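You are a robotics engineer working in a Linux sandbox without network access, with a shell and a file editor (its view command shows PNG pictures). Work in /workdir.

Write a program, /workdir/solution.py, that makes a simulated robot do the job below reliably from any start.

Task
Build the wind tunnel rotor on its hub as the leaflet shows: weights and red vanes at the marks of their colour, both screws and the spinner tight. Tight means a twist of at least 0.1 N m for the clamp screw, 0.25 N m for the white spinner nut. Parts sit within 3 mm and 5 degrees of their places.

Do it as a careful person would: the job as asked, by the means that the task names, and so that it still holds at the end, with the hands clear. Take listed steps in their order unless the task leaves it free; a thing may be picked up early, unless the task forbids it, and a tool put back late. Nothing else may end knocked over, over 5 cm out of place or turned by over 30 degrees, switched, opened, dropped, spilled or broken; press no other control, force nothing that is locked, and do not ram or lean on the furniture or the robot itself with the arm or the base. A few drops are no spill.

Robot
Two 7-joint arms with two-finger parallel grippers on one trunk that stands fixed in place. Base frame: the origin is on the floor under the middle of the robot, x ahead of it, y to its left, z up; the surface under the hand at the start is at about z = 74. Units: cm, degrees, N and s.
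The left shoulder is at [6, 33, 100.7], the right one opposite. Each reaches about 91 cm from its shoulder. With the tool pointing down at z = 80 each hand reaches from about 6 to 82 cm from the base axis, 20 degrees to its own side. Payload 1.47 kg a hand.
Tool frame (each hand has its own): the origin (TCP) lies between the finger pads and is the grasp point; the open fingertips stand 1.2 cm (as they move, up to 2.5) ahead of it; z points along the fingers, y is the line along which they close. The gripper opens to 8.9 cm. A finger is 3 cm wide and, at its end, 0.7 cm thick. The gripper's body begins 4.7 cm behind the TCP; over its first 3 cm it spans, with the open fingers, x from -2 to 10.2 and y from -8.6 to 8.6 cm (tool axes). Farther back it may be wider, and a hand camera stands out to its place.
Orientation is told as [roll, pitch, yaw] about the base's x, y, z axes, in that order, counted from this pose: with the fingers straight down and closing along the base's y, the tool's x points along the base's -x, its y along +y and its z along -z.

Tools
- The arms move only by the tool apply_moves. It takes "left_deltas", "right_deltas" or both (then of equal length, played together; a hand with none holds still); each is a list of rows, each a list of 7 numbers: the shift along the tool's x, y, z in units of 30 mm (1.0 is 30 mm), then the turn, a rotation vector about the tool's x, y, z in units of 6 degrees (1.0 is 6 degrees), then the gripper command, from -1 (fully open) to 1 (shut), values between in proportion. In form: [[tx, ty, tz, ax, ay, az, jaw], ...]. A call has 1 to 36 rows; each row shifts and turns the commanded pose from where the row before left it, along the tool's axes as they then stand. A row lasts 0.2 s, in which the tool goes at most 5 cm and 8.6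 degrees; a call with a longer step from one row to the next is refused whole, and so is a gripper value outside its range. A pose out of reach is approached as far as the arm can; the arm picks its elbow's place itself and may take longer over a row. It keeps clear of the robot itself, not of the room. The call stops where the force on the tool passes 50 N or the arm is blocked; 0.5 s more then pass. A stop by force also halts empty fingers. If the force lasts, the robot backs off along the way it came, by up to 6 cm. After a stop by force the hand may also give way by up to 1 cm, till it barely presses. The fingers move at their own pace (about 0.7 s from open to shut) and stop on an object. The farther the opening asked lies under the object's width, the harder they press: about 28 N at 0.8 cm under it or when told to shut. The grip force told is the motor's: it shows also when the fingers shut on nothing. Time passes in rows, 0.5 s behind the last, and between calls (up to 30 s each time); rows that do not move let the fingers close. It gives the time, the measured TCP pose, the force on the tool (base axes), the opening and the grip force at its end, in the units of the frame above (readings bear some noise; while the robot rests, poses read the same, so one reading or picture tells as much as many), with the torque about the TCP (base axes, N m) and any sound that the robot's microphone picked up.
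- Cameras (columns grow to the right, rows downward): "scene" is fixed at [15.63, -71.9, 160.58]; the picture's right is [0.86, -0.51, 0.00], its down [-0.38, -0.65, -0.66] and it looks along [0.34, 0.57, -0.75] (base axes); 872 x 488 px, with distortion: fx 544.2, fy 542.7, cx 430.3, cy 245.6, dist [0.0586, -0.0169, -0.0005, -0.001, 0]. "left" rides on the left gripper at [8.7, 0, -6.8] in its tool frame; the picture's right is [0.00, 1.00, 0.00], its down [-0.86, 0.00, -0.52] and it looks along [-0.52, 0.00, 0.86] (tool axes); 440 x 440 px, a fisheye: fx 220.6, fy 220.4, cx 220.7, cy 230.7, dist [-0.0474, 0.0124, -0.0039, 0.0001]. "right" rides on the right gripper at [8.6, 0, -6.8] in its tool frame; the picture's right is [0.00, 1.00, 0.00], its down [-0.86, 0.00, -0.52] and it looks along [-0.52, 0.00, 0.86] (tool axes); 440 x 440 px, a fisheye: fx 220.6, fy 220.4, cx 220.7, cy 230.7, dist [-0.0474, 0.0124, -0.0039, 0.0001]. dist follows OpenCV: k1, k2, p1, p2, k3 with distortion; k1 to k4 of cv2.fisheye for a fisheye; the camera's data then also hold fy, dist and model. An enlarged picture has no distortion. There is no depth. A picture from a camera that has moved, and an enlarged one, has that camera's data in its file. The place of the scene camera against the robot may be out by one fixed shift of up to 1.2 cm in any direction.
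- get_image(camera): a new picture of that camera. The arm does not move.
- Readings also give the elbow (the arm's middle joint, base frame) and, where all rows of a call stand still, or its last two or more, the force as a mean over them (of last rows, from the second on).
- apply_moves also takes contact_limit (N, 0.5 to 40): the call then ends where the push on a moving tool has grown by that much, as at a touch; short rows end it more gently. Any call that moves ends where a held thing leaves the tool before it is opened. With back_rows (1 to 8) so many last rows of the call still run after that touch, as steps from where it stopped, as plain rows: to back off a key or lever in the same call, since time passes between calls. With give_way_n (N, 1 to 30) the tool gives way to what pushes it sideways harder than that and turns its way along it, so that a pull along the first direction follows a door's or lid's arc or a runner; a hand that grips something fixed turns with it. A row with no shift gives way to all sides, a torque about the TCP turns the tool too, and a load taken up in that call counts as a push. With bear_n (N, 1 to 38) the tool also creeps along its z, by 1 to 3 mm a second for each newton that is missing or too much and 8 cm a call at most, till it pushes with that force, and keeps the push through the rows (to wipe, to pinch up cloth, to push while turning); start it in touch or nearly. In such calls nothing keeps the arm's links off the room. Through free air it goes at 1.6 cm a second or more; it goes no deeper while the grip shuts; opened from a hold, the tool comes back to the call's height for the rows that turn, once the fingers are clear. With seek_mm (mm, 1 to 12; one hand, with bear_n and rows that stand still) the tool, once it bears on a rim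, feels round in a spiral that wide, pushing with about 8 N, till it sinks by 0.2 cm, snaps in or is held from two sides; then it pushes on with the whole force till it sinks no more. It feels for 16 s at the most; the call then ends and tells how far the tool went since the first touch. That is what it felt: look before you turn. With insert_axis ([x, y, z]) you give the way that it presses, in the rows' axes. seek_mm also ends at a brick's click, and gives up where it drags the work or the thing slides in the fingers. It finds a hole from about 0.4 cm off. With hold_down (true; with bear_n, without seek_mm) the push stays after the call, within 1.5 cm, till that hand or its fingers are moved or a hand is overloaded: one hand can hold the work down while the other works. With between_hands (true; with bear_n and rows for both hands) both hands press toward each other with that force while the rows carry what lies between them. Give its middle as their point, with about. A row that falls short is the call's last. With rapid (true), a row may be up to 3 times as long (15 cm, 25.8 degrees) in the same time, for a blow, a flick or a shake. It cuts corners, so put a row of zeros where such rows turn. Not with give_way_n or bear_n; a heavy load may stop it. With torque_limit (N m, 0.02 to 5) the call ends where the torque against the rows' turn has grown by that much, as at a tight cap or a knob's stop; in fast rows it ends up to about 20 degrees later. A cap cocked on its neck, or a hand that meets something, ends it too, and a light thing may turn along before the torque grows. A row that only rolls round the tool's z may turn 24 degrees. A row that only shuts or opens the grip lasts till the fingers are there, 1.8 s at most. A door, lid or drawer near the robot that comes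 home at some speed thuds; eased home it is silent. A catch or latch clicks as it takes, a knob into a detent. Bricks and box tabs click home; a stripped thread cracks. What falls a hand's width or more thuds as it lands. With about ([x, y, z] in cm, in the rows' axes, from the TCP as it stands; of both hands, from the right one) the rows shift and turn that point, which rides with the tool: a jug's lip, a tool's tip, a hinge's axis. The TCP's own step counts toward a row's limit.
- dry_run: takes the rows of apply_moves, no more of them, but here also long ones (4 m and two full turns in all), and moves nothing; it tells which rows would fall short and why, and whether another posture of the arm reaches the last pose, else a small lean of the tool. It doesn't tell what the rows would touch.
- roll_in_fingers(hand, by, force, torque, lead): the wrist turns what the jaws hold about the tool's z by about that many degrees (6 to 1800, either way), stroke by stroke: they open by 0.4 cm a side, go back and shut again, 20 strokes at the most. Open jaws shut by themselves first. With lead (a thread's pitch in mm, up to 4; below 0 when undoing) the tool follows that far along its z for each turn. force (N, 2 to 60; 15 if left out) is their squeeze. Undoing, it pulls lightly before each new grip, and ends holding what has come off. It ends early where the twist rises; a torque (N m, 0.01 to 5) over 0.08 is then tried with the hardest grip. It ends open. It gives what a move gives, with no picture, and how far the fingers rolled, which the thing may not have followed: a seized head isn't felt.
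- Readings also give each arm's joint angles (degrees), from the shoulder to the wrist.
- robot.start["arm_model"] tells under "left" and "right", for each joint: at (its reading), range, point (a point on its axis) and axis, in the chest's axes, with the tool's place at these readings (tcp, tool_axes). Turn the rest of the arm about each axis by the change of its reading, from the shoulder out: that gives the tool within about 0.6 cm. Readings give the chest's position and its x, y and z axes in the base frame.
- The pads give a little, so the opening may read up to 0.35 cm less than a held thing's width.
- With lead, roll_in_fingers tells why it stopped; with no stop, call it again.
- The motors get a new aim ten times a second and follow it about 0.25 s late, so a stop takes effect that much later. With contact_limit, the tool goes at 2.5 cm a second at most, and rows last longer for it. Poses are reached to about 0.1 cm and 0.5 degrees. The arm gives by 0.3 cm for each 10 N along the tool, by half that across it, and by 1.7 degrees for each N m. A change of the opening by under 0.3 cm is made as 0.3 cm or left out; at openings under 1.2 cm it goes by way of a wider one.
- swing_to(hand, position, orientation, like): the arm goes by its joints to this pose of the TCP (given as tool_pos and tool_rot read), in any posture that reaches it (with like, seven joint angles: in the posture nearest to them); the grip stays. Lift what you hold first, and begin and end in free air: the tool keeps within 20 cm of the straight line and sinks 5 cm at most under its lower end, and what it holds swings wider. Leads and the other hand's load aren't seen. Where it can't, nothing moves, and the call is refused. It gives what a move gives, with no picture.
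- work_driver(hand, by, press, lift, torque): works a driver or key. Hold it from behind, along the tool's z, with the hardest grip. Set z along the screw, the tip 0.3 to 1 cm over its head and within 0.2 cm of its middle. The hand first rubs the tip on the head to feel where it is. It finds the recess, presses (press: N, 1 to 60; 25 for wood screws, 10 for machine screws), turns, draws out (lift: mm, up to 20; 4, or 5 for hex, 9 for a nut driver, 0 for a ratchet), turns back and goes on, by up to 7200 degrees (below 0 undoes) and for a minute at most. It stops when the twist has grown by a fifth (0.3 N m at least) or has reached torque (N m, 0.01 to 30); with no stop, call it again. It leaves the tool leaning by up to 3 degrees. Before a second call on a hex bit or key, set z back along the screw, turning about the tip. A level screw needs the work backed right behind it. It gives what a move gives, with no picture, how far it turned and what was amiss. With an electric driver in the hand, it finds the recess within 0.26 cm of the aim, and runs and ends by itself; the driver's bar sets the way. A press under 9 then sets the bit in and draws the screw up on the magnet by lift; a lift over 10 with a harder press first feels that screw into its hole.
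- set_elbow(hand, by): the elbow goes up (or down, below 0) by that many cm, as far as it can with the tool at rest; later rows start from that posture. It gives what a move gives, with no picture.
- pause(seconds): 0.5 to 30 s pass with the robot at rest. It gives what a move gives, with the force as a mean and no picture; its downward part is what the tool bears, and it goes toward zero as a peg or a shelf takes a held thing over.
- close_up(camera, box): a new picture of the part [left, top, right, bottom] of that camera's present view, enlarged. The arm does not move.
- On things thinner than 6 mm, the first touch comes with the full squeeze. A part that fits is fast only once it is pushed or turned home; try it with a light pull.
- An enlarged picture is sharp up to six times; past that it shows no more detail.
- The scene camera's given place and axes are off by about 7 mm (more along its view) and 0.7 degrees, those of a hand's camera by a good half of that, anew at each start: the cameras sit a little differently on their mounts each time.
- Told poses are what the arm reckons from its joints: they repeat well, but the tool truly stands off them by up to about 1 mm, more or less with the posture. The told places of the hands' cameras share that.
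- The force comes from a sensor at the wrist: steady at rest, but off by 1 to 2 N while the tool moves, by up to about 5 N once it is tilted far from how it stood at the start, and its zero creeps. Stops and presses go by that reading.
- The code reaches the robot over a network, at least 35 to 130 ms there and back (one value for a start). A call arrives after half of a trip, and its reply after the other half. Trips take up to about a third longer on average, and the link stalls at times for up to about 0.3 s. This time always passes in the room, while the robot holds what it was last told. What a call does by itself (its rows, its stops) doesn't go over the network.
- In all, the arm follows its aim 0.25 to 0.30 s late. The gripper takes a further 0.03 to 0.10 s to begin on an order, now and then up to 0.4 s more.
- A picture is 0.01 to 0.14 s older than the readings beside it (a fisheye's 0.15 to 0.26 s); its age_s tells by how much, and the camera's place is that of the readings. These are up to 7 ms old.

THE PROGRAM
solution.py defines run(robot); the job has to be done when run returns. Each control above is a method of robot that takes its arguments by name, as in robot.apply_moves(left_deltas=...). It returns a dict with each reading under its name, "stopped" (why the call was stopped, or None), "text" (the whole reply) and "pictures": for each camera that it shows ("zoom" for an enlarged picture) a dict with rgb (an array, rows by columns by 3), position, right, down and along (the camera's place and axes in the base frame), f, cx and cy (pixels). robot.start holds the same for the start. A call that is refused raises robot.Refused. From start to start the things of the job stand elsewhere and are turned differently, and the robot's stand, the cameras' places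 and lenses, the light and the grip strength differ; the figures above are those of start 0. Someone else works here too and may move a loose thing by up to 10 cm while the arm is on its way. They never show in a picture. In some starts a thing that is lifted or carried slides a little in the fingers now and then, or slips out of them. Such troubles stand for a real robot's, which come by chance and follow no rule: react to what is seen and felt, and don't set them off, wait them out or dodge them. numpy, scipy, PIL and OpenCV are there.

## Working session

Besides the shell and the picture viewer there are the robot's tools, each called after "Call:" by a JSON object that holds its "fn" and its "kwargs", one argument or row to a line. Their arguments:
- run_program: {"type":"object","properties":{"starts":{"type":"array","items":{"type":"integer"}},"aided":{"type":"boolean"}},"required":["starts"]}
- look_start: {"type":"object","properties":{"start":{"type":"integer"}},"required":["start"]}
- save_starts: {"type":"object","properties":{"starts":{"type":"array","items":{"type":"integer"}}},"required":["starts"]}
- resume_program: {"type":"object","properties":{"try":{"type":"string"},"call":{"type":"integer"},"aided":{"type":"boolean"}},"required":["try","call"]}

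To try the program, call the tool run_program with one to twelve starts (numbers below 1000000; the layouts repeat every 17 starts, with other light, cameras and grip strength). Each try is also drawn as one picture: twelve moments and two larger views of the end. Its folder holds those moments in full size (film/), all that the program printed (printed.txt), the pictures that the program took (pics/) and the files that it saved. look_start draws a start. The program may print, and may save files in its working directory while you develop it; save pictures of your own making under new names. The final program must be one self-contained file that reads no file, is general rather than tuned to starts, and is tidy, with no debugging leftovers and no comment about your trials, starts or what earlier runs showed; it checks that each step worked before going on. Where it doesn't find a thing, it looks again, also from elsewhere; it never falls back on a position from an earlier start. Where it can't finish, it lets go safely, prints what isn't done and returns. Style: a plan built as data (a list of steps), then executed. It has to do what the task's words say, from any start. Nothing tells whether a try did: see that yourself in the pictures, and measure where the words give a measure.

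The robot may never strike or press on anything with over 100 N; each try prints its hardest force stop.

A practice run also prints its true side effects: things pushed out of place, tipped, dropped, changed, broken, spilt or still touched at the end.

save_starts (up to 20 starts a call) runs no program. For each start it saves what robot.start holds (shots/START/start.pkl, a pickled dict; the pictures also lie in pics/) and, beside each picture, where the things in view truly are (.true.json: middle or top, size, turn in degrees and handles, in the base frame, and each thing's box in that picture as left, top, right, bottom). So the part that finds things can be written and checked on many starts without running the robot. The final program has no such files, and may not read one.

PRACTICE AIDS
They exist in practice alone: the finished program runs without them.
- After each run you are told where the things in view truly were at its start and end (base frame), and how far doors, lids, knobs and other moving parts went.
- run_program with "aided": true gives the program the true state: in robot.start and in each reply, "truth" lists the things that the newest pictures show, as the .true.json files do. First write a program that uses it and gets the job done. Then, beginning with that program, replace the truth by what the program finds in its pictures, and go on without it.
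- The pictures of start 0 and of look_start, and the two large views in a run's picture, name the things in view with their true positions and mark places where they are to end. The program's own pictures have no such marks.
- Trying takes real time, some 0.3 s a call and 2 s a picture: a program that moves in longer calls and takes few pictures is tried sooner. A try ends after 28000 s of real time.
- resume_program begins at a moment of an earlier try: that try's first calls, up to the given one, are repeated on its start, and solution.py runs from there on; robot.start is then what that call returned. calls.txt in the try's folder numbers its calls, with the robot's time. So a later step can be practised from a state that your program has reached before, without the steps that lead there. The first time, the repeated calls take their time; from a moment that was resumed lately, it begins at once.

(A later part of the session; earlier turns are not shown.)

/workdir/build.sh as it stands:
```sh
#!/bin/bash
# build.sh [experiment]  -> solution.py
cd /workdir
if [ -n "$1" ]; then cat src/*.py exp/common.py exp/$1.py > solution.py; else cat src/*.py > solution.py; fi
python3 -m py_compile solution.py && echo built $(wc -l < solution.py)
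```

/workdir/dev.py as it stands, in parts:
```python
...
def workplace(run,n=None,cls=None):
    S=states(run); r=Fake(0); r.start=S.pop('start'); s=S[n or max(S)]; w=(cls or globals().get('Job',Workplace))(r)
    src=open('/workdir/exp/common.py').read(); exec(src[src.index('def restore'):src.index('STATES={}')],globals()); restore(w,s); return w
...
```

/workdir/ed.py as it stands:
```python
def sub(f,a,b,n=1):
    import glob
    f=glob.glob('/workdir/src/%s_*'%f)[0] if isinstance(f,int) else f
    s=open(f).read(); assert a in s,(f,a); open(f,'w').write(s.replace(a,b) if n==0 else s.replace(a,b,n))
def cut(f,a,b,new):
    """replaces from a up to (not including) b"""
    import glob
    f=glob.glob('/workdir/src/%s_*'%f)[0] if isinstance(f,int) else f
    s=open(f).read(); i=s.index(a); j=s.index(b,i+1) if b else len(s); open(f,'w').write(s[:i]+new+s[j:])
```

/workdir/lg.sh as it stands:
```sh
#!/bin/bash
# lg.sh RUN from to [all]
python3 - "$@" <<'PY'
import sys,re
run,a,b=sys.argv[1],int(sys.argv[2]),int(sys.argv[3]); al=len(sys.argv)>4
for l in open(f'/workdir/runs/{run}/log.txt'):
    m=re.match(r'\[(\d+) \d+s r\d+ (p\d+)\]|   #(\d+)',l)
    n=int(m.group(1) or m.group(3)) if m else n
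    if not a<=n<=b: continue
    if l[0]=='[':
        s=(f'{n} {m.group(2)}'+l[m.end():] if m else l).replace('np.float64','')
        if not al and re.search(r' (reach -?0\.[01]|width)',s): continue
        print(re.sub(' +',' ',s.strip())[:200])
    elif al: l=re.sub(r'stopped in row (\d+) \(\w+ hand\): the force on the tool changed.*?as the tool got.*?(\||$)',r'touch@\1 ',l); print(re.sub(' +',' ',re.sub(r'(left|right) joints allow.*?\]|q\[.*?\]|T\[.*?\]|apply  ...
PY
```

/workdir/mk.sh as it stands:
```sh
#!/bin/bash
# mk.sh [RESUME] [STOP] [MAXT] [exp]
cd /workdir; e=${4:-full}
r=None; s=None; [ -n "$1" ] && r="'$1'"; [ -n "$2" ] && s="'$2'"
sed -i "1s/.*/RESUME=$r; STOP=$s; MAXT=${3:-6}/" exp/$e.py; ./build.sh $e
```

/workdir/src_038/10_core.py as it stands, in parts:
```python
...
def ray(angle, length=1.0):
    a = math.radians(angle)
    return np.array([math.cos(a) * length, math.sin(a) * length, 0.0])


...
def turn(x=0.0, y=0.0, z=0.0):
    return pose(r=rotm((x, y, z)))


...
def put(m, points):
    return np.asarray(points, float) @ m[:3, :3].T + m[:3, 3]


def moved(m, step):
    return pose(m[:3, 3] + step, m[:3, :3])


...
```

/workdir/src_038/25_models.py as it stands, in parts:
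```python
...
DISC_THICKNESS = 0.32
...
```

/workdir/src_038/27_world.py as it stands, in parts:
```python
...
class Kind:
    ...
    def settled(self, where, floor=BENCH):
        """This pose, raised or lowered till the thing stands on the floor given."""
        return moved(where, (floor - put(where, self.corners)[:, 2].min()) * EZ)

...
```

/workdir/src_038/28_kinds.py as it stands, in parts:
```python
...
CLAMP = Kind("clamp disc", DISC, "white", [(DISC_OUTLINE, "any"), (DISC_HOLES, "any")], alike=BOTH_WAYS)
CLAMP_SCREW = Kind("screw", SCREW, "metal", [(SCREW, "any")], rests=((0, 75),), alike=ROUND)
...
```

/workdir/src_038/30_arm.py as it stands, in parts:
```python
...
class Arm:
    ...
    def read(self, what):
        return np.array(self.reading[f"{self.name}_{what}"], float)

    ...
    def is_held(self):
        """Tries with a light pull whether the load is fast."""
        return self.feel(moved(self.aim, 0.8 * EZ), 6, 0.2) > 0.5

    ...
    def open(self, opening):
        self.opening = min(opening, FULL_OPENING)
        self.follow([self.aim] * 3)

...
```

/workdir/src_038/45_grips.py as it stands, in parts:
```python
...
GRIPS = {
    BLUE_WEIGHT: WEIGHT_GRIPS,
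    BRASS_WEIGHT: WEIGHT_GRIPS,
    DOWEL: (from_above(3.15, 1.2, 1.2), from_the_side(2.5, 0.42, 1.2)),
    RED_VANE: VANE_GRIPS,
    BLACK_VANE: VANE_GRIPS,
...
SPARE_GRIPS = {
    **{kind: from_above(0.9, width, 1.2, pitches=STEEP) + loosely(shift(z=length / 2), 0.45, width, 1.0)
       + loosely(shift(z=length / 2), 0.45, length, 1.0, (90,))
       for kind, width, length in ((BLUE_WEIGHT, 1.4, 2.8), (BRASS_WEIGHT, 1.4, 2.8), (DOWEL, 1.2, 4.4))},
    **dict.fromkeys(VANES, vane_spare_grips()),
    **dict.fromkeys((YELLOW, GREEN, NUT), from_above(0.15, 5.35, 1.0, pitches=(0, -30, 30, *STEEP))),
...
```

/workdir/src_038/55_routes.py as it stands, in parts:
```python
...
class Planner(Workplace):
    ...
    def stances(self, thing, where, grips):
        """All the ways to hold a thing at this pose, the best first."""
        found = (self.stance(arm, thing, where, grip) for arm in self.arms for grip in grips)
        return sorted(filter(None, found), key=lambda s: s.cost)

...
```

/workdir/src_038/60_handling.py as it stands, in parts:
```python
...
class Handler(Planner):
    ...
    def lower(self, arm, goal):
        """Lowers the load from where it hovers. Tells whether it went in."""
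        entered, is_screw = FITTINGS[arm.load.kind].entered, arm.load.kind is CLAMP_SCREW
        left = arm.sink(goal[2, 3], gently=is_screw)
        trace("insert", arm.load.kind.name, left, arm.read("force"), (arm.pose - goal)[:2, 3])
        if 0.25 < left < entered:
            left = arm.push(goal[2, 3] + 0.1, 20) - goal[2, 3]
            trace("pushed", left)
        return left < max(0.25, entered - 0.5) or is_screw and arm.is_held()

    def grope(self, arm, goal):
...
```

View /workdir/v/a.png

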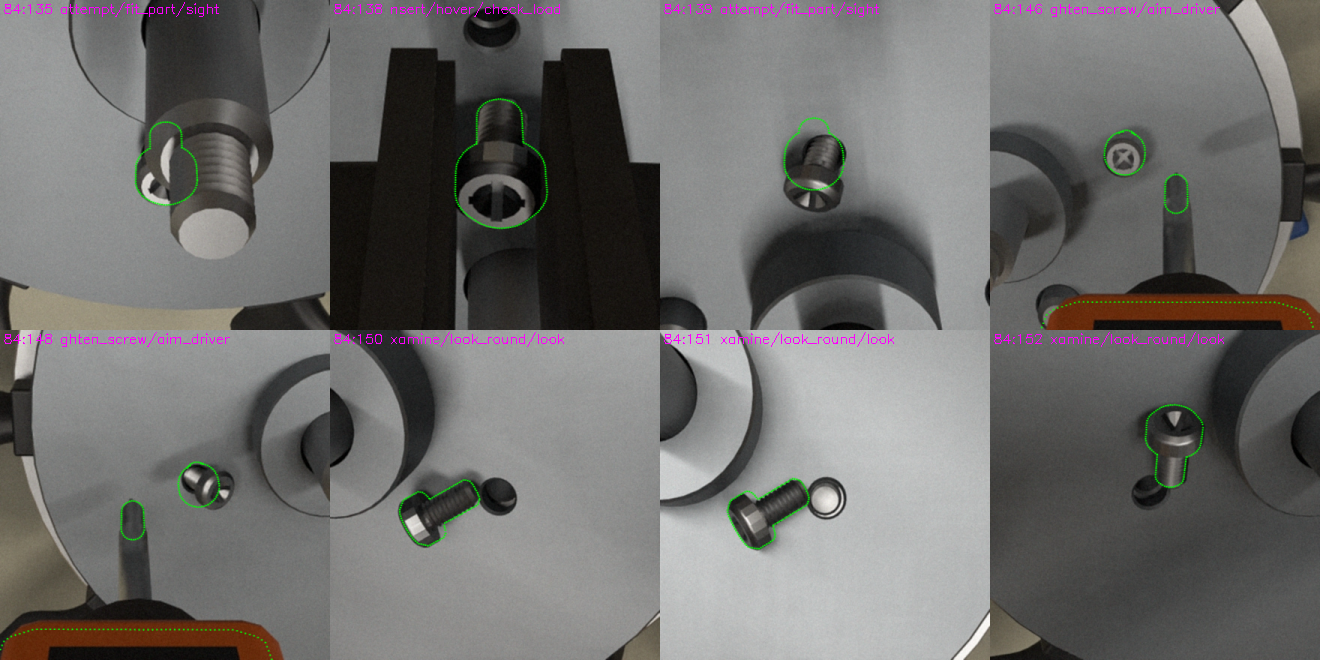

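```bash
cd /workdir && cat src/45_grips.py src/55_routes.py
```

```text
# ------------------------------------------------------------------- grips

PAD = 1.55      # half a finger's width
SQUARE = (0, 90, 180, 270)
UPRIGHT, SLANTED, STEEP = (0,), (-20, 20, -40, 40), (-50, 50, -64, 64)


@dataclass(eq=False)
class Grip:
    tool: np.ndarray    # the tool's pose in the part's frame
    width: float        # what the fingers close on
    play: float         # how much wider they come down
    cost: float         # how much less this grip is liked than the best
    loose: bool = False     # whether the part may turn as the fingers close


def pinch(tips, along, closing, width, play=1.0, cost=0.0, pitches=(0,), senses=(1, -1)):
    """The grips, either way round, with the fingertips at this point.

    A pitched grip has the lower corner of each fingertip at the same depth.
    """
    grips = []
    for sense, pitch in itertools.product(senses, pitches):
        y, z = sense * unit(closing), unit(along)
        corner = PAD * np.sign(pitch)
        tool = (pose(tips, np.column_stack([np.cross(y, z), y, z])) @ shift(x=-corner * (1 - abs(pitch) / 45))
                @ turn(y=pitch) @ shift(corner, 0, -tip_of(width)))
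        grips.append(Grip(tool, width, play, cost + abs(pitch) / 10))
    return grips


def from_above(height, width, play, spins=(0,), pitches=(0, -20, 20, -40, 40), aside=0.0):
    """Grips down to this height, with the part so far from the middle of the pads."""
    return [grip for spin in spins for off in {aside, -aside}
            for grip in pinch(height * EZ + ray(spin + 90, off), -EZ, ray(spin), width, play, 0, pitches, (1,))]


def from_the_side(edge, beyond, width, roll=0):
    """Grips on a lying round part that leave it free above this edge."""
    side = shift(z=edge) @ turn(y=roll)
    return pinch(put(side, (beyond, 0, -PAD)), side[:3, 0], EY, width, 1.0)


def vane_side_grips():
    """Grips on a vane that lies on either side: by its tenon, across its root and by its blade."""
    grips = []
    for side in (1, -1):
        for edge, roll in ((0.4, 55), (0.4, 35), (0.4, 15), (0.4, 0), (0.7, -15), (1.0, -15), (0.95, -30), (1.4, -45)):
            corner = shift(0, 0.25 * side, -edge) @ turn(x=side * roll)
            grips += pinch(put(corner, (0, 0, -PAD)), side * corner[:3, 1], EX, 1.8, 1.0, edge ** 2)
        for depth, roll in ((0.15, 0), (0.3, -15)):
            root = shift(-0.1, depth * side, -1.8) @ turn(x=side * roll) @ shift(z=1.6)
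            grips += pinch(root[:3, 3], side * root[:3, 1], root[:3, 2], 3.2, 1.2, 0.8 - roll / 8,
                           (0, -20, 20, -35, 35))
        for x in (5.5, 7.3, 9.0):
            cut = shift(x, 0, 0.7) @ turn(x=blade_twist(x))
            grips += pinch(cut[:3, 3], side * cut[:3, 1], cut[:3, 2], 0.5, 1.0, x / 5, (0, -25, 25))
    return grips


def screw_head_grips():
    """Grips on a screw's head. The slanted ones end parallel to fingers that hold its shank."""
    edge = shift(z=SHANK + 0.03) @ turn(x=15)
    slanted = [grip for y in (0, 0.9) for grip in pinch(put(edge, y * EY), -edge[:3, 2], EX, 1.08, 1.0, 2.0)]
    return from_above(SHANK - 0.1, 1.08, 1.0, pitches=UPRIGHT, aside=0.35) + slanted


def driver_side_grips():
    """Slanted grips on the top of the driver, and grips from the side that leave its top free."""
    low = [grip for a, (beyond, height, dip) in itertools.product(SQUARE, ((1.6, 13.5, 0), (1.0, 12.8, 30)))
           for grip in pinch(ray(a, beyond) + height * EZ, slant(a, -dip), ray(a + 90), 4.2, 1.8, 1 + dip / 30)]
    return low + from_above(17.6, 4.2, 1.8, SQUARE, (-20, 20, -35, 35, -50, 50))


# The grips by which a part is fitted, and others by which it can be lifted or handed over.
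WEIGHT_GRIPS = (from_above(1.9, 1.4, 1.2, aside=0.4), from_the_side(1.3, 0.5, 1.4))
VANE_GRIPS = (pinch(0.3 * EZ, -EZ, EY, 1.8, 0.9, 0, (0, -20, 20), (-1,))
              + pinch(0.3 * EZ, -EZ, EY, 1.8, 0.9, 0.7, (0, -20, 20), (1,)), vane_side_grips())
GRIPS = {
    BLUE_WEIGHT: WEIGHT_GRIPS,
    BRASS_WEIGHT: WEIGHT_GRIPS,
    DOWEL: (from_above(3.15, 1.2, 1.2), from_the_side(2.5, 0.42, 1.2)),
    RED_VANE: VANE_GRIPS,
    BLACK_VANE: VANE_GRIPS,
    CLAMP: (from_above(0.65, 3.8, 1.2, range(0, 180, 30)), []),
    CLAMP_SCREW: (screw_head_grips(),
                  from_the_side(SHANK - 0.3, 0.42, 0.58, 15) + from_the_side(SHANK + 1.4, 0.65, 1.08, 15)
                  + pinch((SHANK - 0.2) * EZ, EZ, EY, 0.58, 1.0, 2.0, SLANTED)),
    YELLOW: (from_above(0.35, 5.35, 1.4), []),
    GREEN: (from_above(0.3, 5.35, 1.4), []),
    NUT: (from_above(0.3, 5.35, 1.4, pitches=UPRIGHT),
          from_above(0.3, 5.35, 1.4, pitches=SLANTED)
          + from_the_side(2.2, 0.8, 5.35) + from_the_side(2.2, 0.8, 5.35, -16)),
    DRIVER: (from_above(16.4, 4.2, 1.8, SQUARE, UPRIGHT), driver_side_grips()),
}


def loosely(frame, depth, width, play, spins=(0,)):
    """Loose grips at all slants. They come along the frame's x to this depth, and close along its y or spun from it."""
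    return [replace(grip, loose=True) for spin in spins for grip in pinch(
        put(frame, depth * EX), frame[:3, 0], (frame @ turn(x=spin))[:3, 1], width, play, 1.5, (0, *STEEP, 25, -25))]


def vane_spare_grips():
    """Grips that meet a vane's faces askew: on its block from either end, across its root and on its blade."""
    grips = []
    for roll in (0, -20, 20):
        grips += loosely(shift(z=0.7) @ turn(x=roll) @ turn(y=90), 0.5, 1.8, 1.0 + abs(roll) / 30)
        grips += loosely(shift(z=0.4) @ turn(x=roll) @ turn(y=-90), 0.5, 1.8, 1.0 + abs(roll) / 30)
    for side in (1, -1):
        lying = turn(z=90 * side) @ turn(x=90)
        grips += loosely(shift(-0.1, 0, -0.2) @ turn(x=-15 * side) @ lying, 0.5, 3.2, 1.2)
        for x, roll in itertools.product((4.6, 7.6), (-45, -22, 22, 45)):
            frame = shift(x, 0, 0.7) @ turn(x=blade_twist(x)) @ shift(y=-0.8 * side) @ turn(x=roll) @ lying
            grips += loosely(frame, 0.8, 0.5, 1.0 + abs(roll) / 30)
    return grips


# Further grips, good enough to move a part out of a tight spot.
SPARE_GRIPS = {
    **{kind: from_above(0.9, width, 1.2, pitches=STEEP) + loosely(shift(z=length / 2), 0.45, width, 1.0)
       + loosely(shift(z=length / 2), 0.45, length, 1.0, (90,))
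       for kind, width, length in ((BLUE_WEIGHT, 1.4, 2.8), (BRASS_WEIGHT, 1.4, 2.8), (DOWEL, 1.2, 4.4))},
    **dict.fromkeys(VANES, vane_spare_grips()),
    **dict.fromkeys((YELLOW, GREEN, NUT), from_above(0.15, 5.35, 1.0, pitches=(0, -30, 30, *STEEP))),
    CLAMP: from_above(0.5, 3.8, 1.2, range(0, 180, 30), STEEP),
    CLAMP_SCREW: loosely(shift(z=1.0) @ turn(y=15), 0.5, 1.3, 1.2, range(0, 180, 30)),
    DRIVER: [],
}


# ------------------------------------------------------------------ routes

HOVER = 7.5         # from how far back a hand looks at what it is about to take
RELEASE = 0.6       # how far the fingers open to let go
MIDDLE = (44, 0)    # a spot that both arms reach with ease

# A stance is an arm with its grip on a thing that is at the pose where. A route is a list of
# legs, each a pair of stances of one arm; between two legs the thing is handed over.
Stance = namedtuple("Stance", "cost arm grip where")


class Planner(Workplace):
    """Works out by which arms and grips a thing gets to its place."""

    def __init__(self, robot):
        super().__init__(robot)
        self.failures = Counter()       # how often each (arm, grip) has failed in the present step

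    def stance(self, arm, thing, where, grip, limit=np.inf):
        """The best of the like ways to hold a thing at this pose, if one costs less than the limit."""
        things, best, taking = self.obstacles(thing), None, where is thing.where
        points = hand(round(grip.width + (grip.play if taking else min(grip.play, RELEASE)), 1)).skin
        at_work = thing.kind is DRIVER and gap(where, self.hub)[0] < 8
        likes, headroom = (ROUND, 3.5) if at_work else (thing.kind.alike, HOVER)
        bearing = arm.bearing(put(where, thing.kind.middle))

        def awkwardness(same):
            tool = same @ grip.tool
            return (grip.cost + 1.5 * self.failures[arm, grip] + tilt_of(tool, -EZ) / 40
                    + abs(wrap(heading(tool[:3, 1]) - bearing - 90)) / 250)
        for same in sorted((where @ like for like in likes), key=awkwardness):
            tool, cost = same @ grip.tool, awkwardness(same)
            if cost >= limit or tilt_of(tool, -EZ) > 95 or not arm.chain.may_reach(tool):
                continue
            way_in = [tool @ shift(z=-d) for d in (0.15, 1.5, 3, 5, HOVER)]
            if clearance(things, points, way_in, 0.2, 0.15, BENCH - 0.05) < 0.15:
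                continue
            eye, tips = put(tool, arm.camera[:3, 3] - HOVER * EZ), put(tool, [(0, 0, 1.5)])
            cost += 1.5 * any(t.hides(tips, eye)[0] for t in things)
            cost += 3 * (0.8 - clearance(things, points, [tool @ shift(z=-d) for d in (0, 3)], 0.8, floor=0))
            poses = [tool] + [moved(tool, headroom * up) for up in (-tool[:3, 2], EZ)]
            room = self.elbow_room(arm, poses, 5) if cost < limit else -1
            if room > 0.5:
                q = arm.posture(tool)
                cost += (max(abs(q[6]) - 130, 0) / 30 + max(abs(q[3] - 90) - 60, 0) / 20
                         + (5 - room) * (0.3 if abs(q[5]) > 20 else 1.0))
                if cost < limit:
                    best, limit = Stance(cost, arm, grip, same), cost
        return best

    def stances(self, thing, where, grips):
        """All the ways to hold a thing at this pose, the best first."""
        found = (self.stance(arm, thing, where, grip) for arm in self.arms for grip in grips)
        return sorted(filter(None, found), key=lambda s: s.cost)

    def is_handy(self, thing, *more):
        """Whether there is an easy way to take this thing up, even with more things about."""
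        self.things += more
        fitted = [t for t in self.obstacles(thing) if t.fitted or t in more]
        handy = clearance(fitted, thing.kind.skin, [moved(thing.where, d * EZ) for d in range(3, 12)]) > 0.5 and any(
            self.stance(arm, thing, thing.where, grip, 3.5)
            for grip in sum(GRIPS[thing.kind], []) if grip.cost <= 1 for arm in self.arms)
        self.things = [t for t in self.things if t not in more]
        return handy

    def neighbours(self, thing, within):
        """The loose parts within this distance of a thing, the nearest first."""
        near = {t: clearance([t], thing.kind.skin, [thing.where], within, floor=0)
                for t in self.obstacles(thing) if SPARE_GRIPS.get(t.kind) and not t.fitted}
        return [t for t in sorted(near, key=near.get) if near[t] < within]

    def route(self, thing, seat):
        """The best way to get a thing from where it lies to its seat, or None."""
        fitting, others = GRIPS[thing.kind]
        best, limit = None, np.inf
        for grip, arm in itertools.product(sorted(fitting, key=lambda g: g.cost), self.arms):
            start = self.stance(arm, thing, thing.where, grip, limit - grip.cost)
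            end = start and self.stance(arm, thing, seat, grip, limit - start.cost)
            if end:
                best, limit = [(start, end)], start.cost + end.cost
        return best or self.relay(thing, self.stances(thing, thing.where, others), seat, fitting)

    def relay(self, thing, starts, seat, grips):
        """A route from one of these stances on which the thing changes hands once or twice, or None."""
        pairs = itertools.product(starts, self.stances(thing, seat, grips) if starts else [])
        for start, end in sorted(pairs, key=lambda p: p[0].cost + p[1].cost + 5 * (p[0].arm is p[1].arm)):
            helper = self.other(start.arm)
            if end.arm is helper:
                meeting = self.meeting(thing, start.arm, start.grip, end.grip)
                if meeting:
                    return [(start, meeting[0]), (meeting[1], end)]
                continue
            for grip in sorted(GRIPS[thing.kind][1], key=lambda g: g.cost + 1.5 * self.failures[helper, g]):
                back = pairings(thing.kind, start.grip, grip) and self.meeting(thing, helper, grip, end.grip)
                forth = back and self.meeting(thing, start.arm, start.grip, grip)
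                if forth:
                    return [(start, forth[0]), (forth[1], back[0]), (back[1], end)]
        return None

    def meeting(self, thing, giver, held, wanted):
        """The stances of both arms in which one can take a thing from the other, or None."""
        taker, things = self.other(giver), self.obstacles(thing)

        def is_clear(stance):
            tools = [stance.where @ stance.grip.tool @ shift(z=-d) for d in (0, HOVER)]
            points = hand(round(stance.grip.width + stance.grip.play, 1)).skin
            return clearance(things, points, tools, 2.5, 2.5) >= 2.5 and self.elbow_room(stance.arm, tools, 3) >= 3
        for like in pairings(thing.kind, held, wanted):
            a, b = held.tool[:3, 2], (like @ wanted.tool)[:3, 2]
            up, left = -unit(a + b), unit(b - a) * giver.side
            level = pose(r=np.array([np.cross(left, up), left, up])) @ pose(-put(held.tool, (0, 0, 2)))
            for height, place, lean, yaw in itertools.product(
                    (9, 14, 22), self.free_places(thing, MIDDLE, 4.0, 3), (0, 20), (0, -25, 25)):
                where = pose(place + height * EZ) @ turn(z=yaw) @ turn(y=-lean) @ level
                both = Stance(0, giver, held, where), Stance(0, taker, wanted, where @ like)
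                if clearance(things, thing.kind.skin, [where], 2.5) >= 2.5 and all(map(is_clear, both)):
                    return both
        return None

    def free_places(self, thing, near, room, most, apart=8.0):
        """Places on the bare bench with so much room round them, those near this point first."""
        survey = self.survey
        bare = cv2.morphologyEx(survey.bare, cv2.MORPH_CLOSE, np.ones((45, 45))) & survey.bench
        for other in self.obstacles(thing):
            cv2.fillConvexPoly(bare, cv2.convexHull(survey.cells(other.corners)), 0)
        rows, columns = np.nonzero(cv2.distanceTransform(bare, cv2.DIST_L2, 5)[::4, ::4] * survey.CELL > room)
        spots, places = np.c_[survey.low + 4 * survey.CELL * np.c_[columns, rows], np.full(len(rows), BENCH)], []
        while len(spots) and len(places) < most:
            places.append(spots[np.linalg.norm(spots[:, :2] - near, axis=1).argmin()])
            spots = spots[np.linalg.norm(spots - places[-1], axis=1) > apart]
        return places

    def resting_poses(self, thing, near):
        """For one free place after the other, clear of where the blades will be: how a thing could rest there."""
        kind, hub = thing.kind, self.hub[:3, 3]
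        rest = max(kind.rests, key=lambda r: r[2, :3] @ thing.where[2, :3])
        if kind.round and tilt_of(thing.where) > 45:
            rest = kind.rests[-1]
        turned = [turn(z=yaw) @ rest for yaw in range(0, 360, 360 if tilt_of(rest) < 1 else 45)]
        return [[moved(r, (place - put(r, kind.middle)) * (1, 1, 0)) for r in turned]
                for place in self.free_places(thing, near, kind.radius + 2.5, 30, 6.0)
                if norm((place - hub)[:2]) > SWEEP + kind.radius + 2]

    def lay_downs(self, thing, arm, grip, near):
        """The stances in which an arm with this grip can set a thing down."""
        for poses in self.resting_poses(thing, near):
            found = (self.stance(arm, thing, where, grip) for where in poses)
            yield from sorted(filter(None, found), key=lambda s: s.cost)[:2]

    def plain_way_down(self, arm):
        """Where a load that sits askew ends up if the fingers, pointing down, take it to the bench at a free place."""
        for place in self.free_places(arm.load, (50, 20 * arm.side), arm.load.kind.radius + 3, 20):
            tool = upright(place, arm.bearing(place) + 180)
            tools = [moved(tool, (d - clearance([], arm.skin, [tool])) * EZ) for d in (0, 4, HOVER)]
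            if clearance(self.obstacles(), arm.skin, tools, floor=0) >= 1 and self.elbow_room(arm, tools) >= 1:
                return tools[0] @ inv(arm.grip.tool)
        raise Trouble(f"there is no free place for the {arm.load.kind.name}")

    def routes_aside(self, thing):
        """Routes to free places on the bench: by one hand, or else by both."""
        for start in self.stances(thing, thing.where, sum(GRIPS[thing.kind], SPARE_GRIPS[thing.kind]))[:4]:
            for end in itertools.islice(self.lay_downs(thing, start.arm, start.grip, MIDDLE), 24):
                yield [(start, end)]
        yield from filter(None, (self.route(thing, poses[0]) for poses in self.resting_poses(thing, MIDDLE)[:4]))

    def detour(self, thing, seat=None):
        """A route to a handy place on the bench, one with a route to the seat if that is given, or None."""
        for route in self.routes_aside(thing):
            was, thing.where = thing.where, route[-1][1].where
            onward = self.is_handy(thing, Thing(ROTOR, self.hub)) and (seat is None or self.route(thing, seat))
            thing.where = was
            if onward:
                return route
        return None


@functools.lru_cache(maxsize=None)
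def pairings(kind, held, wanted):
    """The like turns of a thing at which a second hand has room beside the one that holds it."""
    taking = hand(round(wanted.width + wanted.play, 1)).skin
    giving = [Thing(hand(round(held.width + extra, 1)), held.tool) for extra in (0, RELEASE)]
    likes = [like for like in (ROUND[::6] if kind.round else kind.alike) if clearance(
        giving, taking, [like @ wanted.tool @ shift(z=-d) for d in (0, 3, HOVER)], floor=-np.inf) > 0.1]
    return sorted(likes, key=lambda like: round(abs((like @ wanted.tool)[:3, 1] @ held.tool[:3, 1]), 1))
```

```bash
cd /workdir && cat exp/common.py; sed -n 1,200p src/27_world.py | grep -n "def hides" -A16; grep -ah "insert screw" runs/03[278]_*/log.txt | awk '{printf "%s ", $7}'
```

```text
# ==== development harness ====
import pickle, time, copyreg, os, sys, traceback
np.set_printoptions(precision=2,suppress=True,linewidth=170)
SHOTS=[]; LOG=[]; T0=time.time(); RB=[None]
KINDS={k.name:k for k in list(globals().values()) if isinstance(k,Kind)}
class Rec:
    def __init__(s,r): s.r=r; s.n=0; s.start=r.start; s.Refused=r.Refused; s.t=0; RB[0]=s; s.last=r.start
    def __getattr__(s,name):
        def f(**k):
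            try: out=getattr(s.r,name)(**k)
            except s.Refused as e:
                LOG.append(f'   refused {name} {e}'); raise
            if s.n>globals().get('MAXN',1600) or time.time()-T0>globals().get('MAXR',5000): raise KeyError('stop')
            s.n+=1; s.t=out.get('time_s',s.t); s.last=out
            o={a:b for a,b in k.items() if 'deltas' not in a}
            if name!='close_up':
                h=k.get('hand') or ('left' if 'left_deltas' in k else 'right')
                LOG.append(f"   #{s.n} {name[:5]} {h[0]} {len(k.get(h+'_deltas',[]))} {o if name!='swing_to' else ''} p{out[h+'_tool_pos']} r{out[h+'_tool_rot']} F{out[h+'_force']} T{out[h+'_wrist_torque']} w{out[h+'_gripper_width']} g{out[h+'_gripper_force']} q{np.round(out[h+'_joint angles']).astype(int).tolist()} {out['stopped'] or ''} "+' | '.join(l for l in out['text'].split('\n') if not l.startswith(('left_','right_','time_s','chest'))))
            return out
        return f
W=[]
def trace(*a):
    if a[0]=='STEP':
        checkpoint(W[0]); dump()
        if a[1]==globals().get('STOP'): raise KeyError('stop')
    if a[0]=='TROUBLE' and sum('TROUBLE' in l for l in LOG)>=globals().get('MAXT',99): LOG.append('[ '+str(a)); raise KeyError('stop')
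    LOG.append(f'[{RB[0].n} {RB[0].t:.0f}s r{time.time()-T0:.0f} p{len(SHOTS)}] '+' '.join(('%.2f'%x if isinstance(x,float) else str(x)) for x in a))
_close_up=Arm.close_up
def _cu(arm,points,border=0.0):
    v=_close_up(arm,points,border)
    tag='/'.join(f.name for f in traceback.extract_stack()[-4:-1])
    SHOTS.append(dict(tag=tag,png=cv2.imencode('.jpg',v.rgb,[cv2.IMWRITE_JPEG_QUALITY,97,cv2.IMWRITE_JPEG_SAMPLING_FACTOR,cv2.IMWRITE_JPEG_SAMPLING_FACTOR_444])[1],told=v.told,f=v.f,centre=v.centre,model=None,dist=None,tool=arm.pose,hand=arm.name,mount=arm.mount,width=arm.width,q=arm.read('joint angles'),fix=arm.fix,balance=arm.balance,call=RB[0].n,truth=RB[0].last.get('truth'),fits=[]))
    v.shot=SHOTS[-1]
    return v
Arm.close_up=_cu
def note(views,kind,where):
    for v in views: v.shot['fits'].append((kind.name,where))
def state(w):
    return dict(things=[(t.kind.name,t.where,t.fitted,t.quality,t.sure,t.tight) for t in w.things],arms=[dict(aim=a.aim,opening=a.opening,mount=a.mount,fix=a.fix,balance=a.balance,hub=a.hub,grip=a.grip and (a.grip.tool,a.grip.width,a.grip.play,a.grip.cost),load=w.things.index(a.load) if a.load else None) for a in w.arms],
        rounds=w.rounds,hub=w.hub,blue=getattr(w,'blue_holes',None),survey=w.survey and (w.survey.low,cv2.imencode('.png',w.survey.bare)[1],cv2.imencode('.png',w.survey.bench)[1]))
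def restore(w,s):
    w.things=[]
    for k,p,f,q,u,t in s['things']: w.things.append(Thing(KINDS[k],p,q,u)); w.things[-1].fitted=f; w.things[-1].tight=t
    for a,d in zip(w.arms,s['arms']):
        a.__dict__.update(d); a.grip=a.grip and Grip(*a.grip); a.load=None if d['load'] is None else w.things[d['load']]
    w.rounds=s['rounds']; w.hub=s['hub']; w.blue_holes=s['blue']
    if s['survey']:
        w.survey=Survey.__new__(Survey); w.survey.low=s['survey'][0]; w.survey.bare,w.survey.bench=(cv2.imdecode(x,0) for x in s['survey'][1:])
STATES={}
def checkpoint(w):
    STATES[RB[0].n]=dict(pickle.loads(pickle.dumps(state(w))),t=RB[0].t)
def dump():
    pickle.dump(dict(STATES,start=RB[0].start),open('states.pkl','wb')); open('log.txt','w').write('\n'.join(LOG)+'\n')
def begin(robot,cls,resume=None):
    """a fresh workplace, or the one of a checkpoint if this is a resumed try"""
    r=Rec(robot)
    if robot.start.get('time_s',0)==0: return cls(r)
    S=pickle.load(open(f'/workdir/runs/{resume}/states.pkl','rb')); now=robot.start; r.start=S.pop('start')
    n=min(S,key=lambda k:abs(S[k]['t']-now['time_s'])); w=cls(r); restore(w,S[n]); r.n=n
    for a in w.arms: a.reading=now
    return w
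93:    def hides(self, points, eye):
94-        """Which of these points lie in the thing, or behind it as seen from the eye."""
95-        hidden = np.zeros(len(points), bool)
96-        sight = points - eye
97-        aside = np.linalg.norm(np.cross(sight, self.middle - eye), axis=1) / np.linalg.norm(sight, axis=1)
98-        if aside.min() < self.kind.radius:
99-            local = put(inv(self.where), np.vstack([eye, points]))
100-            for planes, _, _ in self.kind.solids:
101-                out = local @ planes[:, :3].T + planes[:, 3] + 0.04
102-                crossing = out[1:] / np.where(np.abs(out[1:] - out[0]) < 1e-9, 1e-9, out[1:] - out[0])
103-                enter = np.where(out[1:] > 0, np.where(out[0] > 0, 2, crossing), 0).max(1)
104-                leave = np.where((out[0] > 0) & (out[1:] <= 0), crossing, 1).min(1)
105-                hidden |= (enter < leave) & (out[0] > 0).any()
106-        return hidden
107-
108-
109-def clearance(things, points, poses, most=1.0, enough=-9.0, floor=BENCH):
0.03 -0.02 -0.10 0.52 0.57 0.57 -0.12 -0.06 -0.10 -0.06 -0.02 0.04 0.07 -0.05 0.00 0.13 0.59 0.60 0.59 -0.06 0.49 0.56 0.54 -0.13 0.00 -0.04 -0.02 0.08 0.07 0.73 0.01 0.70 0.74 0.73 0.60 0.07 0.05 -0.01 -0.10 0.17 -0.14 0.02 0.01 -0.08 0.11 -0.03 0.11 -0.03 0.01 0.09 -0.01 -0.07 0.14 0.11 0.02 0.03 -0.10 -0.01 0.07 0.31 -0.07 0.02 0.12 -0.05 0.05 -0.08 0.05 0.09 -0.14 0.01 0.18 0.07 0.12 0.02 0.22 0.17 -0.05 -0.01 0.01 0.07 0.07 0.01 0.05 0.14 
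```

```bash
cd /workdir && PYTHONPATH=. python3 - <<'E'
from ed import *
sub(60,"""        return left < max(0.25, entered - 0.5) or is_screw and arm.is_held()
""","""        return arm.is_held() if is_screw else left < max(0.25, entered - 0.5)
""")
E
./mk.sh 038_start84 "put the driver back" 3; for r in 80 81 82 83 85 86 87 88 89 90 91; do echo $r $(grep -a "STEP fit screw\|insert screw" runs/038_start$r/log.txt | awk '{print $1, ($5=="insert")?$7:""}'); done
```

```text
built 2607
80 [638 [652 -0.07 [655 [667 0.02
81 [638 [649 0.12 [652 [665 -0.05
82 [579 [611 0.05 [614 [625 -0.08
83 [570 [584 0.05 [587 [598 0.09
85 [574 [587 0.18 [590 [601 0.07
86 [591 [602 0.12 [605 [618 0.02
87 [573 [603 0.22 [606 [621 0.17
88 [616 [647 -0.05 [650 [662 -0.01
89 [578 [592 0.01 [595 [606 0.07
90 [566 [596 0.07 [599 [612 0.01
91 [580 [613 0.05 [616 [629 0.14
```

Call:
{"fn": "resume_program", "kwargs": {
  "try": "038_start84",
  "call": 668
}}

```text
start 84: the program ran to its end; ended at 1634 s after 64 calls; force stops 0; side effects: rig tools power is still touched; picture: runs/039_start84/film.png
truly, at the start (base frame, cm): brass balance weight middle [29.9, 32.9, 75.4], turned 117.0 degrees; brass balance weight middle [30.9, 22.5, 75.4], turned 152.0 degrees; blue balance weight middle [29.9, 27.3, 75.4], turned -134.0 degrees; blue balance weight middle [37.4, 8.4, 75.4], turned -46.0 degrees; steel dowel pin middle [40.5, 31.6, 76.8], turned -90.0 degrees; steel dowel pin middle [40.5, 27.4, 76.8], turned -90.0 degrees; black rotor vane middle [50.0, -30.1, 76.6], turned -84.0 degrees; black rotor vane middle [69.7, -31.2, 75.2], turned 2.0 degrees; red gauge vane middle [41.7, -31.1, 76.6], turned -84.0 degrees; black rotor vane middle [54.2, -29.6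, 76.6], turned -84.0 degrees; black rotor vane middle [67.9, -12.3, 75.1], turned 16.0 degrees; black rotor vane middle [39.8, -12.9, 75.1], turned 164.0 degrees; red gauge vane middle [58.4, -29.2, 76.6], turned -84.0 degrees; black rotor vane middle [42.2, -19.1, 75.1], turned -16.0 degrees; rotor clamp disc middle [57.8, 19.7, 75.0], turned 139.0 degrees; yellow power ring middle [41.9, 48.1, 74.9], turned -148.0 degrees
truly, at the end (base frame, cm): brass balance weight middle [53.4, -4.3, 80.4], turned -24.0 degrees; brass balance weight middle [48.2, -4.6, 80.4], turned -15.0 degrees; blue balance weight middle [48.0, 0.5, 80.4], turned 90.0 degrees; blue balance weight middle [53.0, 0.7, 80.4], turned 69.0 degrees; steel dowel pin middle [47.0, -2.1, 81.2], turned -22.0 degrees; steel dowel pin middle [54.2, -1.7, 81.2], turned 116.0 degrees; black rotor vane middle [47.0, -12.4, 80.5], turned -109.0 degrees; black rotor vane middle [61.1, -5.6, 80.5], turned -19.0 degrees; red gauge vane middle [40.6, -6.8, 80.5], turned -154.0 degrees; black rotor vane middle [55.5, -11.9, 80.5], turned -64.0 degrees; black rotor vane middle [40.1, 1.7, 80.5], turned 161.0 degrees; black rotor vane middle [54.3, 8.6, 80.5], turned 71.0 degrees; red gauge vane middle [60.6, 2.9, 80.6], turned 26.0 degrees; black rotor vane middle [45.8, 8.1, 80.5], turned 116.0 degrees; rotor clamp disc middle [50.6, -2.0, 83.0], turned 93.0 degrees; yellow power ring middle [41.9, 48.1, 74.9], turned -148.0 degrees
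stop
real 1521 cpu 6
```

```bash
cd /workdir && ./lg.sh 039_start84 678 735 a | cut -c1-170 | grep -v "#\(69\|70\|71\|72\|73\)"
```

```text
678 p3 load [-0. 0.01 0.01] 0.00 0.95
 #679 r 2 p[50.89 -6.01 86.2] r[0.2 0.3 85.5] F[-0.2 -0.1 0.4] w1.08 g27.3 
 #680 r 2 p[50.81 -5.98 86.16] r[0.0 -0.2 85.5] F[-0.2 -0.1 0.2] w1.08 g28.0 
 #681 r 11 contact_limit: 2.5 p[50.82 -5.84 85.18] r[0.0 -0.2 85.5] F[0.9 2.1 -1.5] w1.08 g28.2 touch@11 touch@11
681 p3 insert screw -0.12 [ 0.9 2.1 -1.5] [-0.01 0.13]
 #682 r 6 contact_limit: 6 p[50.79 -5.91 86.1] r[0.0 -0.2 85.5] F[-0.2 -0.2 0.3] w1.08 g28.2 
 #683 r 2 p[51.0 -6.02 86.31] r[0.0 -0.2 85.5] F[-0.1 -0.2 0.3] w1.08 g27.6 
 #684 r 2 p[50.99 -6.02 86.3] r[0.0 -0.2 85.5] F[-0.2 -0.1 0.2] w1.08 g27.7 
 #685 r 2 p[50.99 -6.0 86.2] r[0.2 0.3 86.0] F[-0.1 -0.2 0.4] w1.08 g28.2 
 #686 r 13 contact_limit: 2.5 p[50.98 -5.92 85.68] r[0.2 0.3 86.0] F[-0.1 -0.3 0.3] w1.08 g28.0 touch@9 touch@9
686 p3 insert screw 0.38 [-0.1 -0.3 0.3] [0.15 0.05]
 #687 r 6 contact_limit: 6 p[50.96 -5.94 86.55] r[0.2 0.3 86.0] F[-0.2 -0.1 0.1] w1.08 g27.5 
 #688 r 2 p[51.0 -5.89 86.21] r[0.0 -0.2 85.5] F[-0.2 -0.1 0.3] w1.08 g27.8 
 #689 r 2 p[50.91 -5.82 86.21] r[0.0 -0.2 85.5] F[-0.2 -0.1 0.3] w1.08 g27.6 
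690 p3 insert screw -0.14 [-0.5 -0.3 0.3] [-0. 0.15]
694 p4 sight screw [-0.01 -0.11] 0.18 1.00
694 p4 STEP tighten screw 1
703 p7 examined driver [ 71.08 -42.28 85.55] [-0.03 0.01 0. ] 0.00 0.83
703 p7 route driver [ 71.05 -42.26 85.55] [('right', 4.2, 0.5)]
705 p8 sight driver [-0.03 0.07] 0.25 0.81
706 p8 reach -0.07 [-0.06 0.04 0.07]
707 p9 sight driver [0.01 0.03] 1.65 0.59
708 p9 width 4.19 4.20
712 p10 load [ 0.04 -0.02 -0.03] 0.00 0.70
714 p10 bit 0.07
716 p11 aim [-0.02 -0.17] [-0.04 0.02] 0.87
719 p11 driven -0.05
720 p11 STEP tighten screw 2
722 p12 load [0.06 0.15 0.06] 0.00 0.68
724 p12 bit -0.07
726 p13 aim [ 0.01 -0.13] [-0.03 0.01] 0.90
731 p13 driven -0.03
```

```bash
cd /workdir && ./lg.sh 039_start84 689 694 a | cut -c1-170; grep -a "#681\|#690\|#691" runs/039_start84/log.txt | sed -E 's/q\[[^]]*\]//; s/right joints allow.*\]//' | cut -c1-500; grep -ah -B1 "insert screw" runs/03[78]_*/log.txt | grep -av "^--" | sed -E 's/q\[[^]]*\]//; s/(left|right) joints allow.*\]//; s/stopped in row ([0-9]+).*/touch\1/; s/.*(F\[[^]]*\]).* g[0-9.]+/\1/; s/.*insert screw//' | paste - - | awk '{$1=$1};1' | cut -c1-100 | sed -E 's/^F\[[^]]*\]//' 
```

```text
 #689 r 2 p[50.91 -5.82 86.21] r[0.0 -0.2 85.5] F[-0.2 -0.1 0.3] w1.08 g27.6 
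 #690 r 13 contact_limit: 2.5 p[50.83 -5.82 85.16] r[-0.2 0.2 85.5] F[-0.5 -0.3 0.3] w1.08 g28.1 touch@13 touch@13
690 p3 insert screw -0.14 [-0.5 -0.3 0.3] [-0. 0.15]
 #691 r 6 contact_limit: 6 p[50.84 -5.82 85.18] r[-0.3 0.2 85.5] F[-0.3 0.2 0.2] w1.08 g27.9 touch@4 touch@4
 #692 r 3 p[50.84 -5.82 85.16] r[-0.3 0.2 85.5] F[-0.1 -0.3 0.3] w1.67 g0.2 
 #693 r 5 p[50.78 -5.81 92.76] r[-0.3 0.1 85.5] F[-0.1 -0.2 0.2] w1.67 g0.1 
694 p4 sight screw [-0.01 -0.11] 0.18 1.00
694 p4 STEP tighten screw 1
   #681 apply r 11 {'contact_limit': 2.5} p[50.82, -5.84, 85.18] r[0.0, -0.2, 85.5] F[0.9, 2.1, -1.5] T[0.06, -0.07, 0.02] w1.08 g28.2  stopped in row 11 (right hand): the force on the tool changed by as much as was asked; the commanded pose now lies on the row's line, as far along as the tool got  | stopped in row 11 (right hand): the force on the tool changed by as much as was asked; the commanded pose now lies on the row's line, as far along as the tool got
   #690 apply r 13 {'contact_limit': 2.5} p[50.83, -5.82, 85.16] r[-0.2, 0.2, 85.5] F[-0.5, -0.3, 0.3] T[0.02, -0.02, 0.01] w1.08 g28.1  stopped in row 13 (right hand): the force on the tool changed by as much as was asked; the commanded pose now lies on the row's line, as far along as the tool got  | stopped in row 13 (right hand): the force on the tool changed by as much as was asked; the commanded pose now lies on the row's line, as far along as the tool got
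   #691 apply r 6 {'contact_limit': 6} p[50.84, -5.82, 85.18] r[-0.3, 0.2, 85.5] F[-0.3, 0.2, 0.2] T[-0.02, -0.08, 0.01] w1.08 g27.9  stopped in row 4 (right hand): the force on the tool changed by as much as was asked; the commanded pose now lies on the row's line, as far along as the tool got  | stopped in row 4 (right hand): the force on the tool changed by as much as was asked; the commanded pose now lies on the row's line, as far along as the tool got
 touch13 -0.10 [-0.2 0.8 0.8] [-0.05 0.09]
 touch11 0.17 [-0.2 0. 0.6] [-0.12 -0.05]
 touch13 -0.14 [-0.8 -0.2 -0.4] [-0.06 0.01]
 touch11 0.02 [-0.1 -0.3 -0.2] [-0.02 0.02]
 0.01 [-0.3 -1.1 2. ] [0.01 0.04]
 touch12 -0.08 [ 0.4 1.2 -0.4] [ 0.03 -0.01]
 touch11 0.11 [ 0.1 -0.5 0.8] [ 0. -0.07]
 touch13 -0.03 [ 0. -0.9 0.6] [0. 0.04]
 touch11 0.11 [3.3 0.4 1. ] [-0.05 -0.01]
 touch12 -0.03 [0.4 0.4 0. ] [0.06 0.07]
 touch12 0.01 [-1.5 0.5 0.1] [-0.04 0.06]
 touch12 0.09 [-0.6 0.7 0.3] [ 0.01 -0.02]
 touch11 -0.01 [ 0.5 0.8 -0.2] [-0.01 0.01]
 touch13 -0.07 [ 1. 1. -0.3] [0. 0.04]
 touch11 0.14 [-0.2 -0.3 0.2] [ 0.05 -0.05]
 touch11 0.11 [-1. 1.1 -0.4] [0.04 0.02]
 touch12 0.02 [0.4 0.1 0.1] [-0.04 0.02]
 touch12 0.03 [ 0.5 -0.1 0. ] [ 0.02 -0.01]
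 touch13 -0.10 [0.1 0.6 0.9] [0.06 0.05]
 touch12 -0.01 [1.2 0.4 0.5] [0.12 0.07]
 touch12 0.07 [-0.5 0.4 -0.3] [-0.03 0.09]
 touch8 0.31 [ 0.3 -0.3 0. ] [0.03 0.04]
 touch11 -0.07 [-0.2 -0.9 0.7] [ 0.05 -0.05]
 touch12 0.02 [-1.3 -1.7 1. ] [ 0.05 -0.04]
 touch11 0.12 [-0.3 -0.5 0.1] [ 0.04 -0.04]
 touch13 -0.05 [-1.5 0.9 0.7] [0.01 0.1 ]
 touch12 0.05 [ 1.1 0.1 -0.7] [0. 0.04]
 touch13 -0.08 [-0.3 0.4 2. ] [0.01 0.03]
 touch9 0.05 [1.2 0. 0.7] [ 0.04 -0.03]
 touch11 0.09 [-0.1 0.5 1.2] [0.05 0.02]
 touch13 -0.14 [0.1 0.1 1.1] [-0.02 0.11]
 touch13 0.01 [-0.4 0.6 0.3] [-0.03 0.02]
 touch10 0.18 [-0.3 0.3 0.5] [-0.03 0.02]
 touch12 0.07 [ 0.2 -0.2 0.2] [-0.07 0. ]
 touch11 0.12 [-0.3 0. 0.4] [-0.02 0.11]
 touch12 0.02 [ 1.4 2.1 -0.2] [0.02 0.1 ]
 touch10 0.22 [-0.2 -0.4 1.2] [0.04 0.02]
 touch10 0.17 [-1.7 -1.1 -0.6] [-0.07 -0.03]
 touch13 -0.05 [ 0.2 1.3 -1.2] [0.03 0.02]
 touch12 -0.01 [ 0.6 0.8 -0.9] [-0.04 0.02]
 touch10 0.01 [ 0.5 1. -0.1] [0.02 0.01]
 touch10 0.07 [ 0.4 -0.9 0.9] [ 0.07 -0.01]
 touch11 0.07 [ 0.3 1.4 -1. ] [-0.05 -0.01]
 touch12 0.01 [ 0.5 0.6 -0.7] [0.03 0.07]
 touch11 0.05 [-0.9 0.6 0.6] [-0.02 0. ]
 touch11 0.14 [-0.9 -0.5 0.8] [0.02 0.02]
```

```bash
cd /workdir && export OMP_NUM_THREADS=1; grep -ah " aim " runs/0{25,26,32,37,38}_*/log.txt | awk '{print $NF}' | sort -n | head -14 | tr '\n' ' '; cat > t76.py <<'E'
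# a screw lying on the fitted disc: where can it be taken up?
exec(open('dev.py').read())
def trace(*a): pass
w=workplace('038_start84',736)
s=[t for t in w.things if t.kind is CLAMP_SCREW and not t.fitted][0]
disc=[t for t in w.things if t.kind is CLAMP][0]
rest=CLAMP_SCREW.settled(CLAMP_SCREW.rests[0],disc.where[2,3]+DISC_THICKNESS)
az=float(sys.argv[1])
for r in (2.6,2.9,3.3,3.8,4.5,6):
    out=[]
    for yaw in range(0,360,30):
        p=turn(z=az+yaw)@rest; s.where=moved(p,(w.hub[:3,3]+ray(az,r)-put(p,CLAMP_SCREW.middle))*(1,1,0))
        a=[bool(w.stances(s,s.where,g)) for g in (GRIPS[CLAMP_SCREW][1],SPARE_GRIPS[CLAMP_SCREW])]
        out.append('.sgB'[a[0]*2+a[1]])
    print(r,*out,flush=True)
E
python3 t76.py -100; cat src/27_world.py | sed -n 1,92p | grep -n "skin" -B1 -A6 | head -60
```

```text
0.23 0.35 0.52 0.55 0.55 0.61 0.61 0.61 0.68 0.68 0.71 0.71 0.71 0.74 2.6 . . . s . . . . . s . .
2.9 . . . s . . . . . s . .
3.3 B s s s . . . . . s s s
3.8 B s s s s s B s s s s s
4.5 B B B s B B B B B s B B
6 B B B B B B B B B B B B
13-
14:def skin(pieces, spacing, extra=0.0):
15-    """Points all over these pieces; the fourth column is the extra room that each asks for."""
16-    points = []
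17-    for piece in pieces:
18-        for a, b, c in piece[ConvexHull(piece).simplices]:
19-            n = math.ceil(max(norm(b - a), norm(c - a), norm(c - b)) / spacing)
20-            u, v = np.array([(i, j) for i in range(n + 1) for j in range(n + 1 - i)]).T / n
--
58-    @functools.cached_property
59:    def skin(self):
60:        return skin(self.shape, 0.4 + self.radius / 20)
61-
62-
63-class Thing:
64-    """A thing at its place. It is sure once its pose is known well enough to plan a grip by."""
65-
66-    def __init__(self, kind, where, quality=1.0, sure=False):
```

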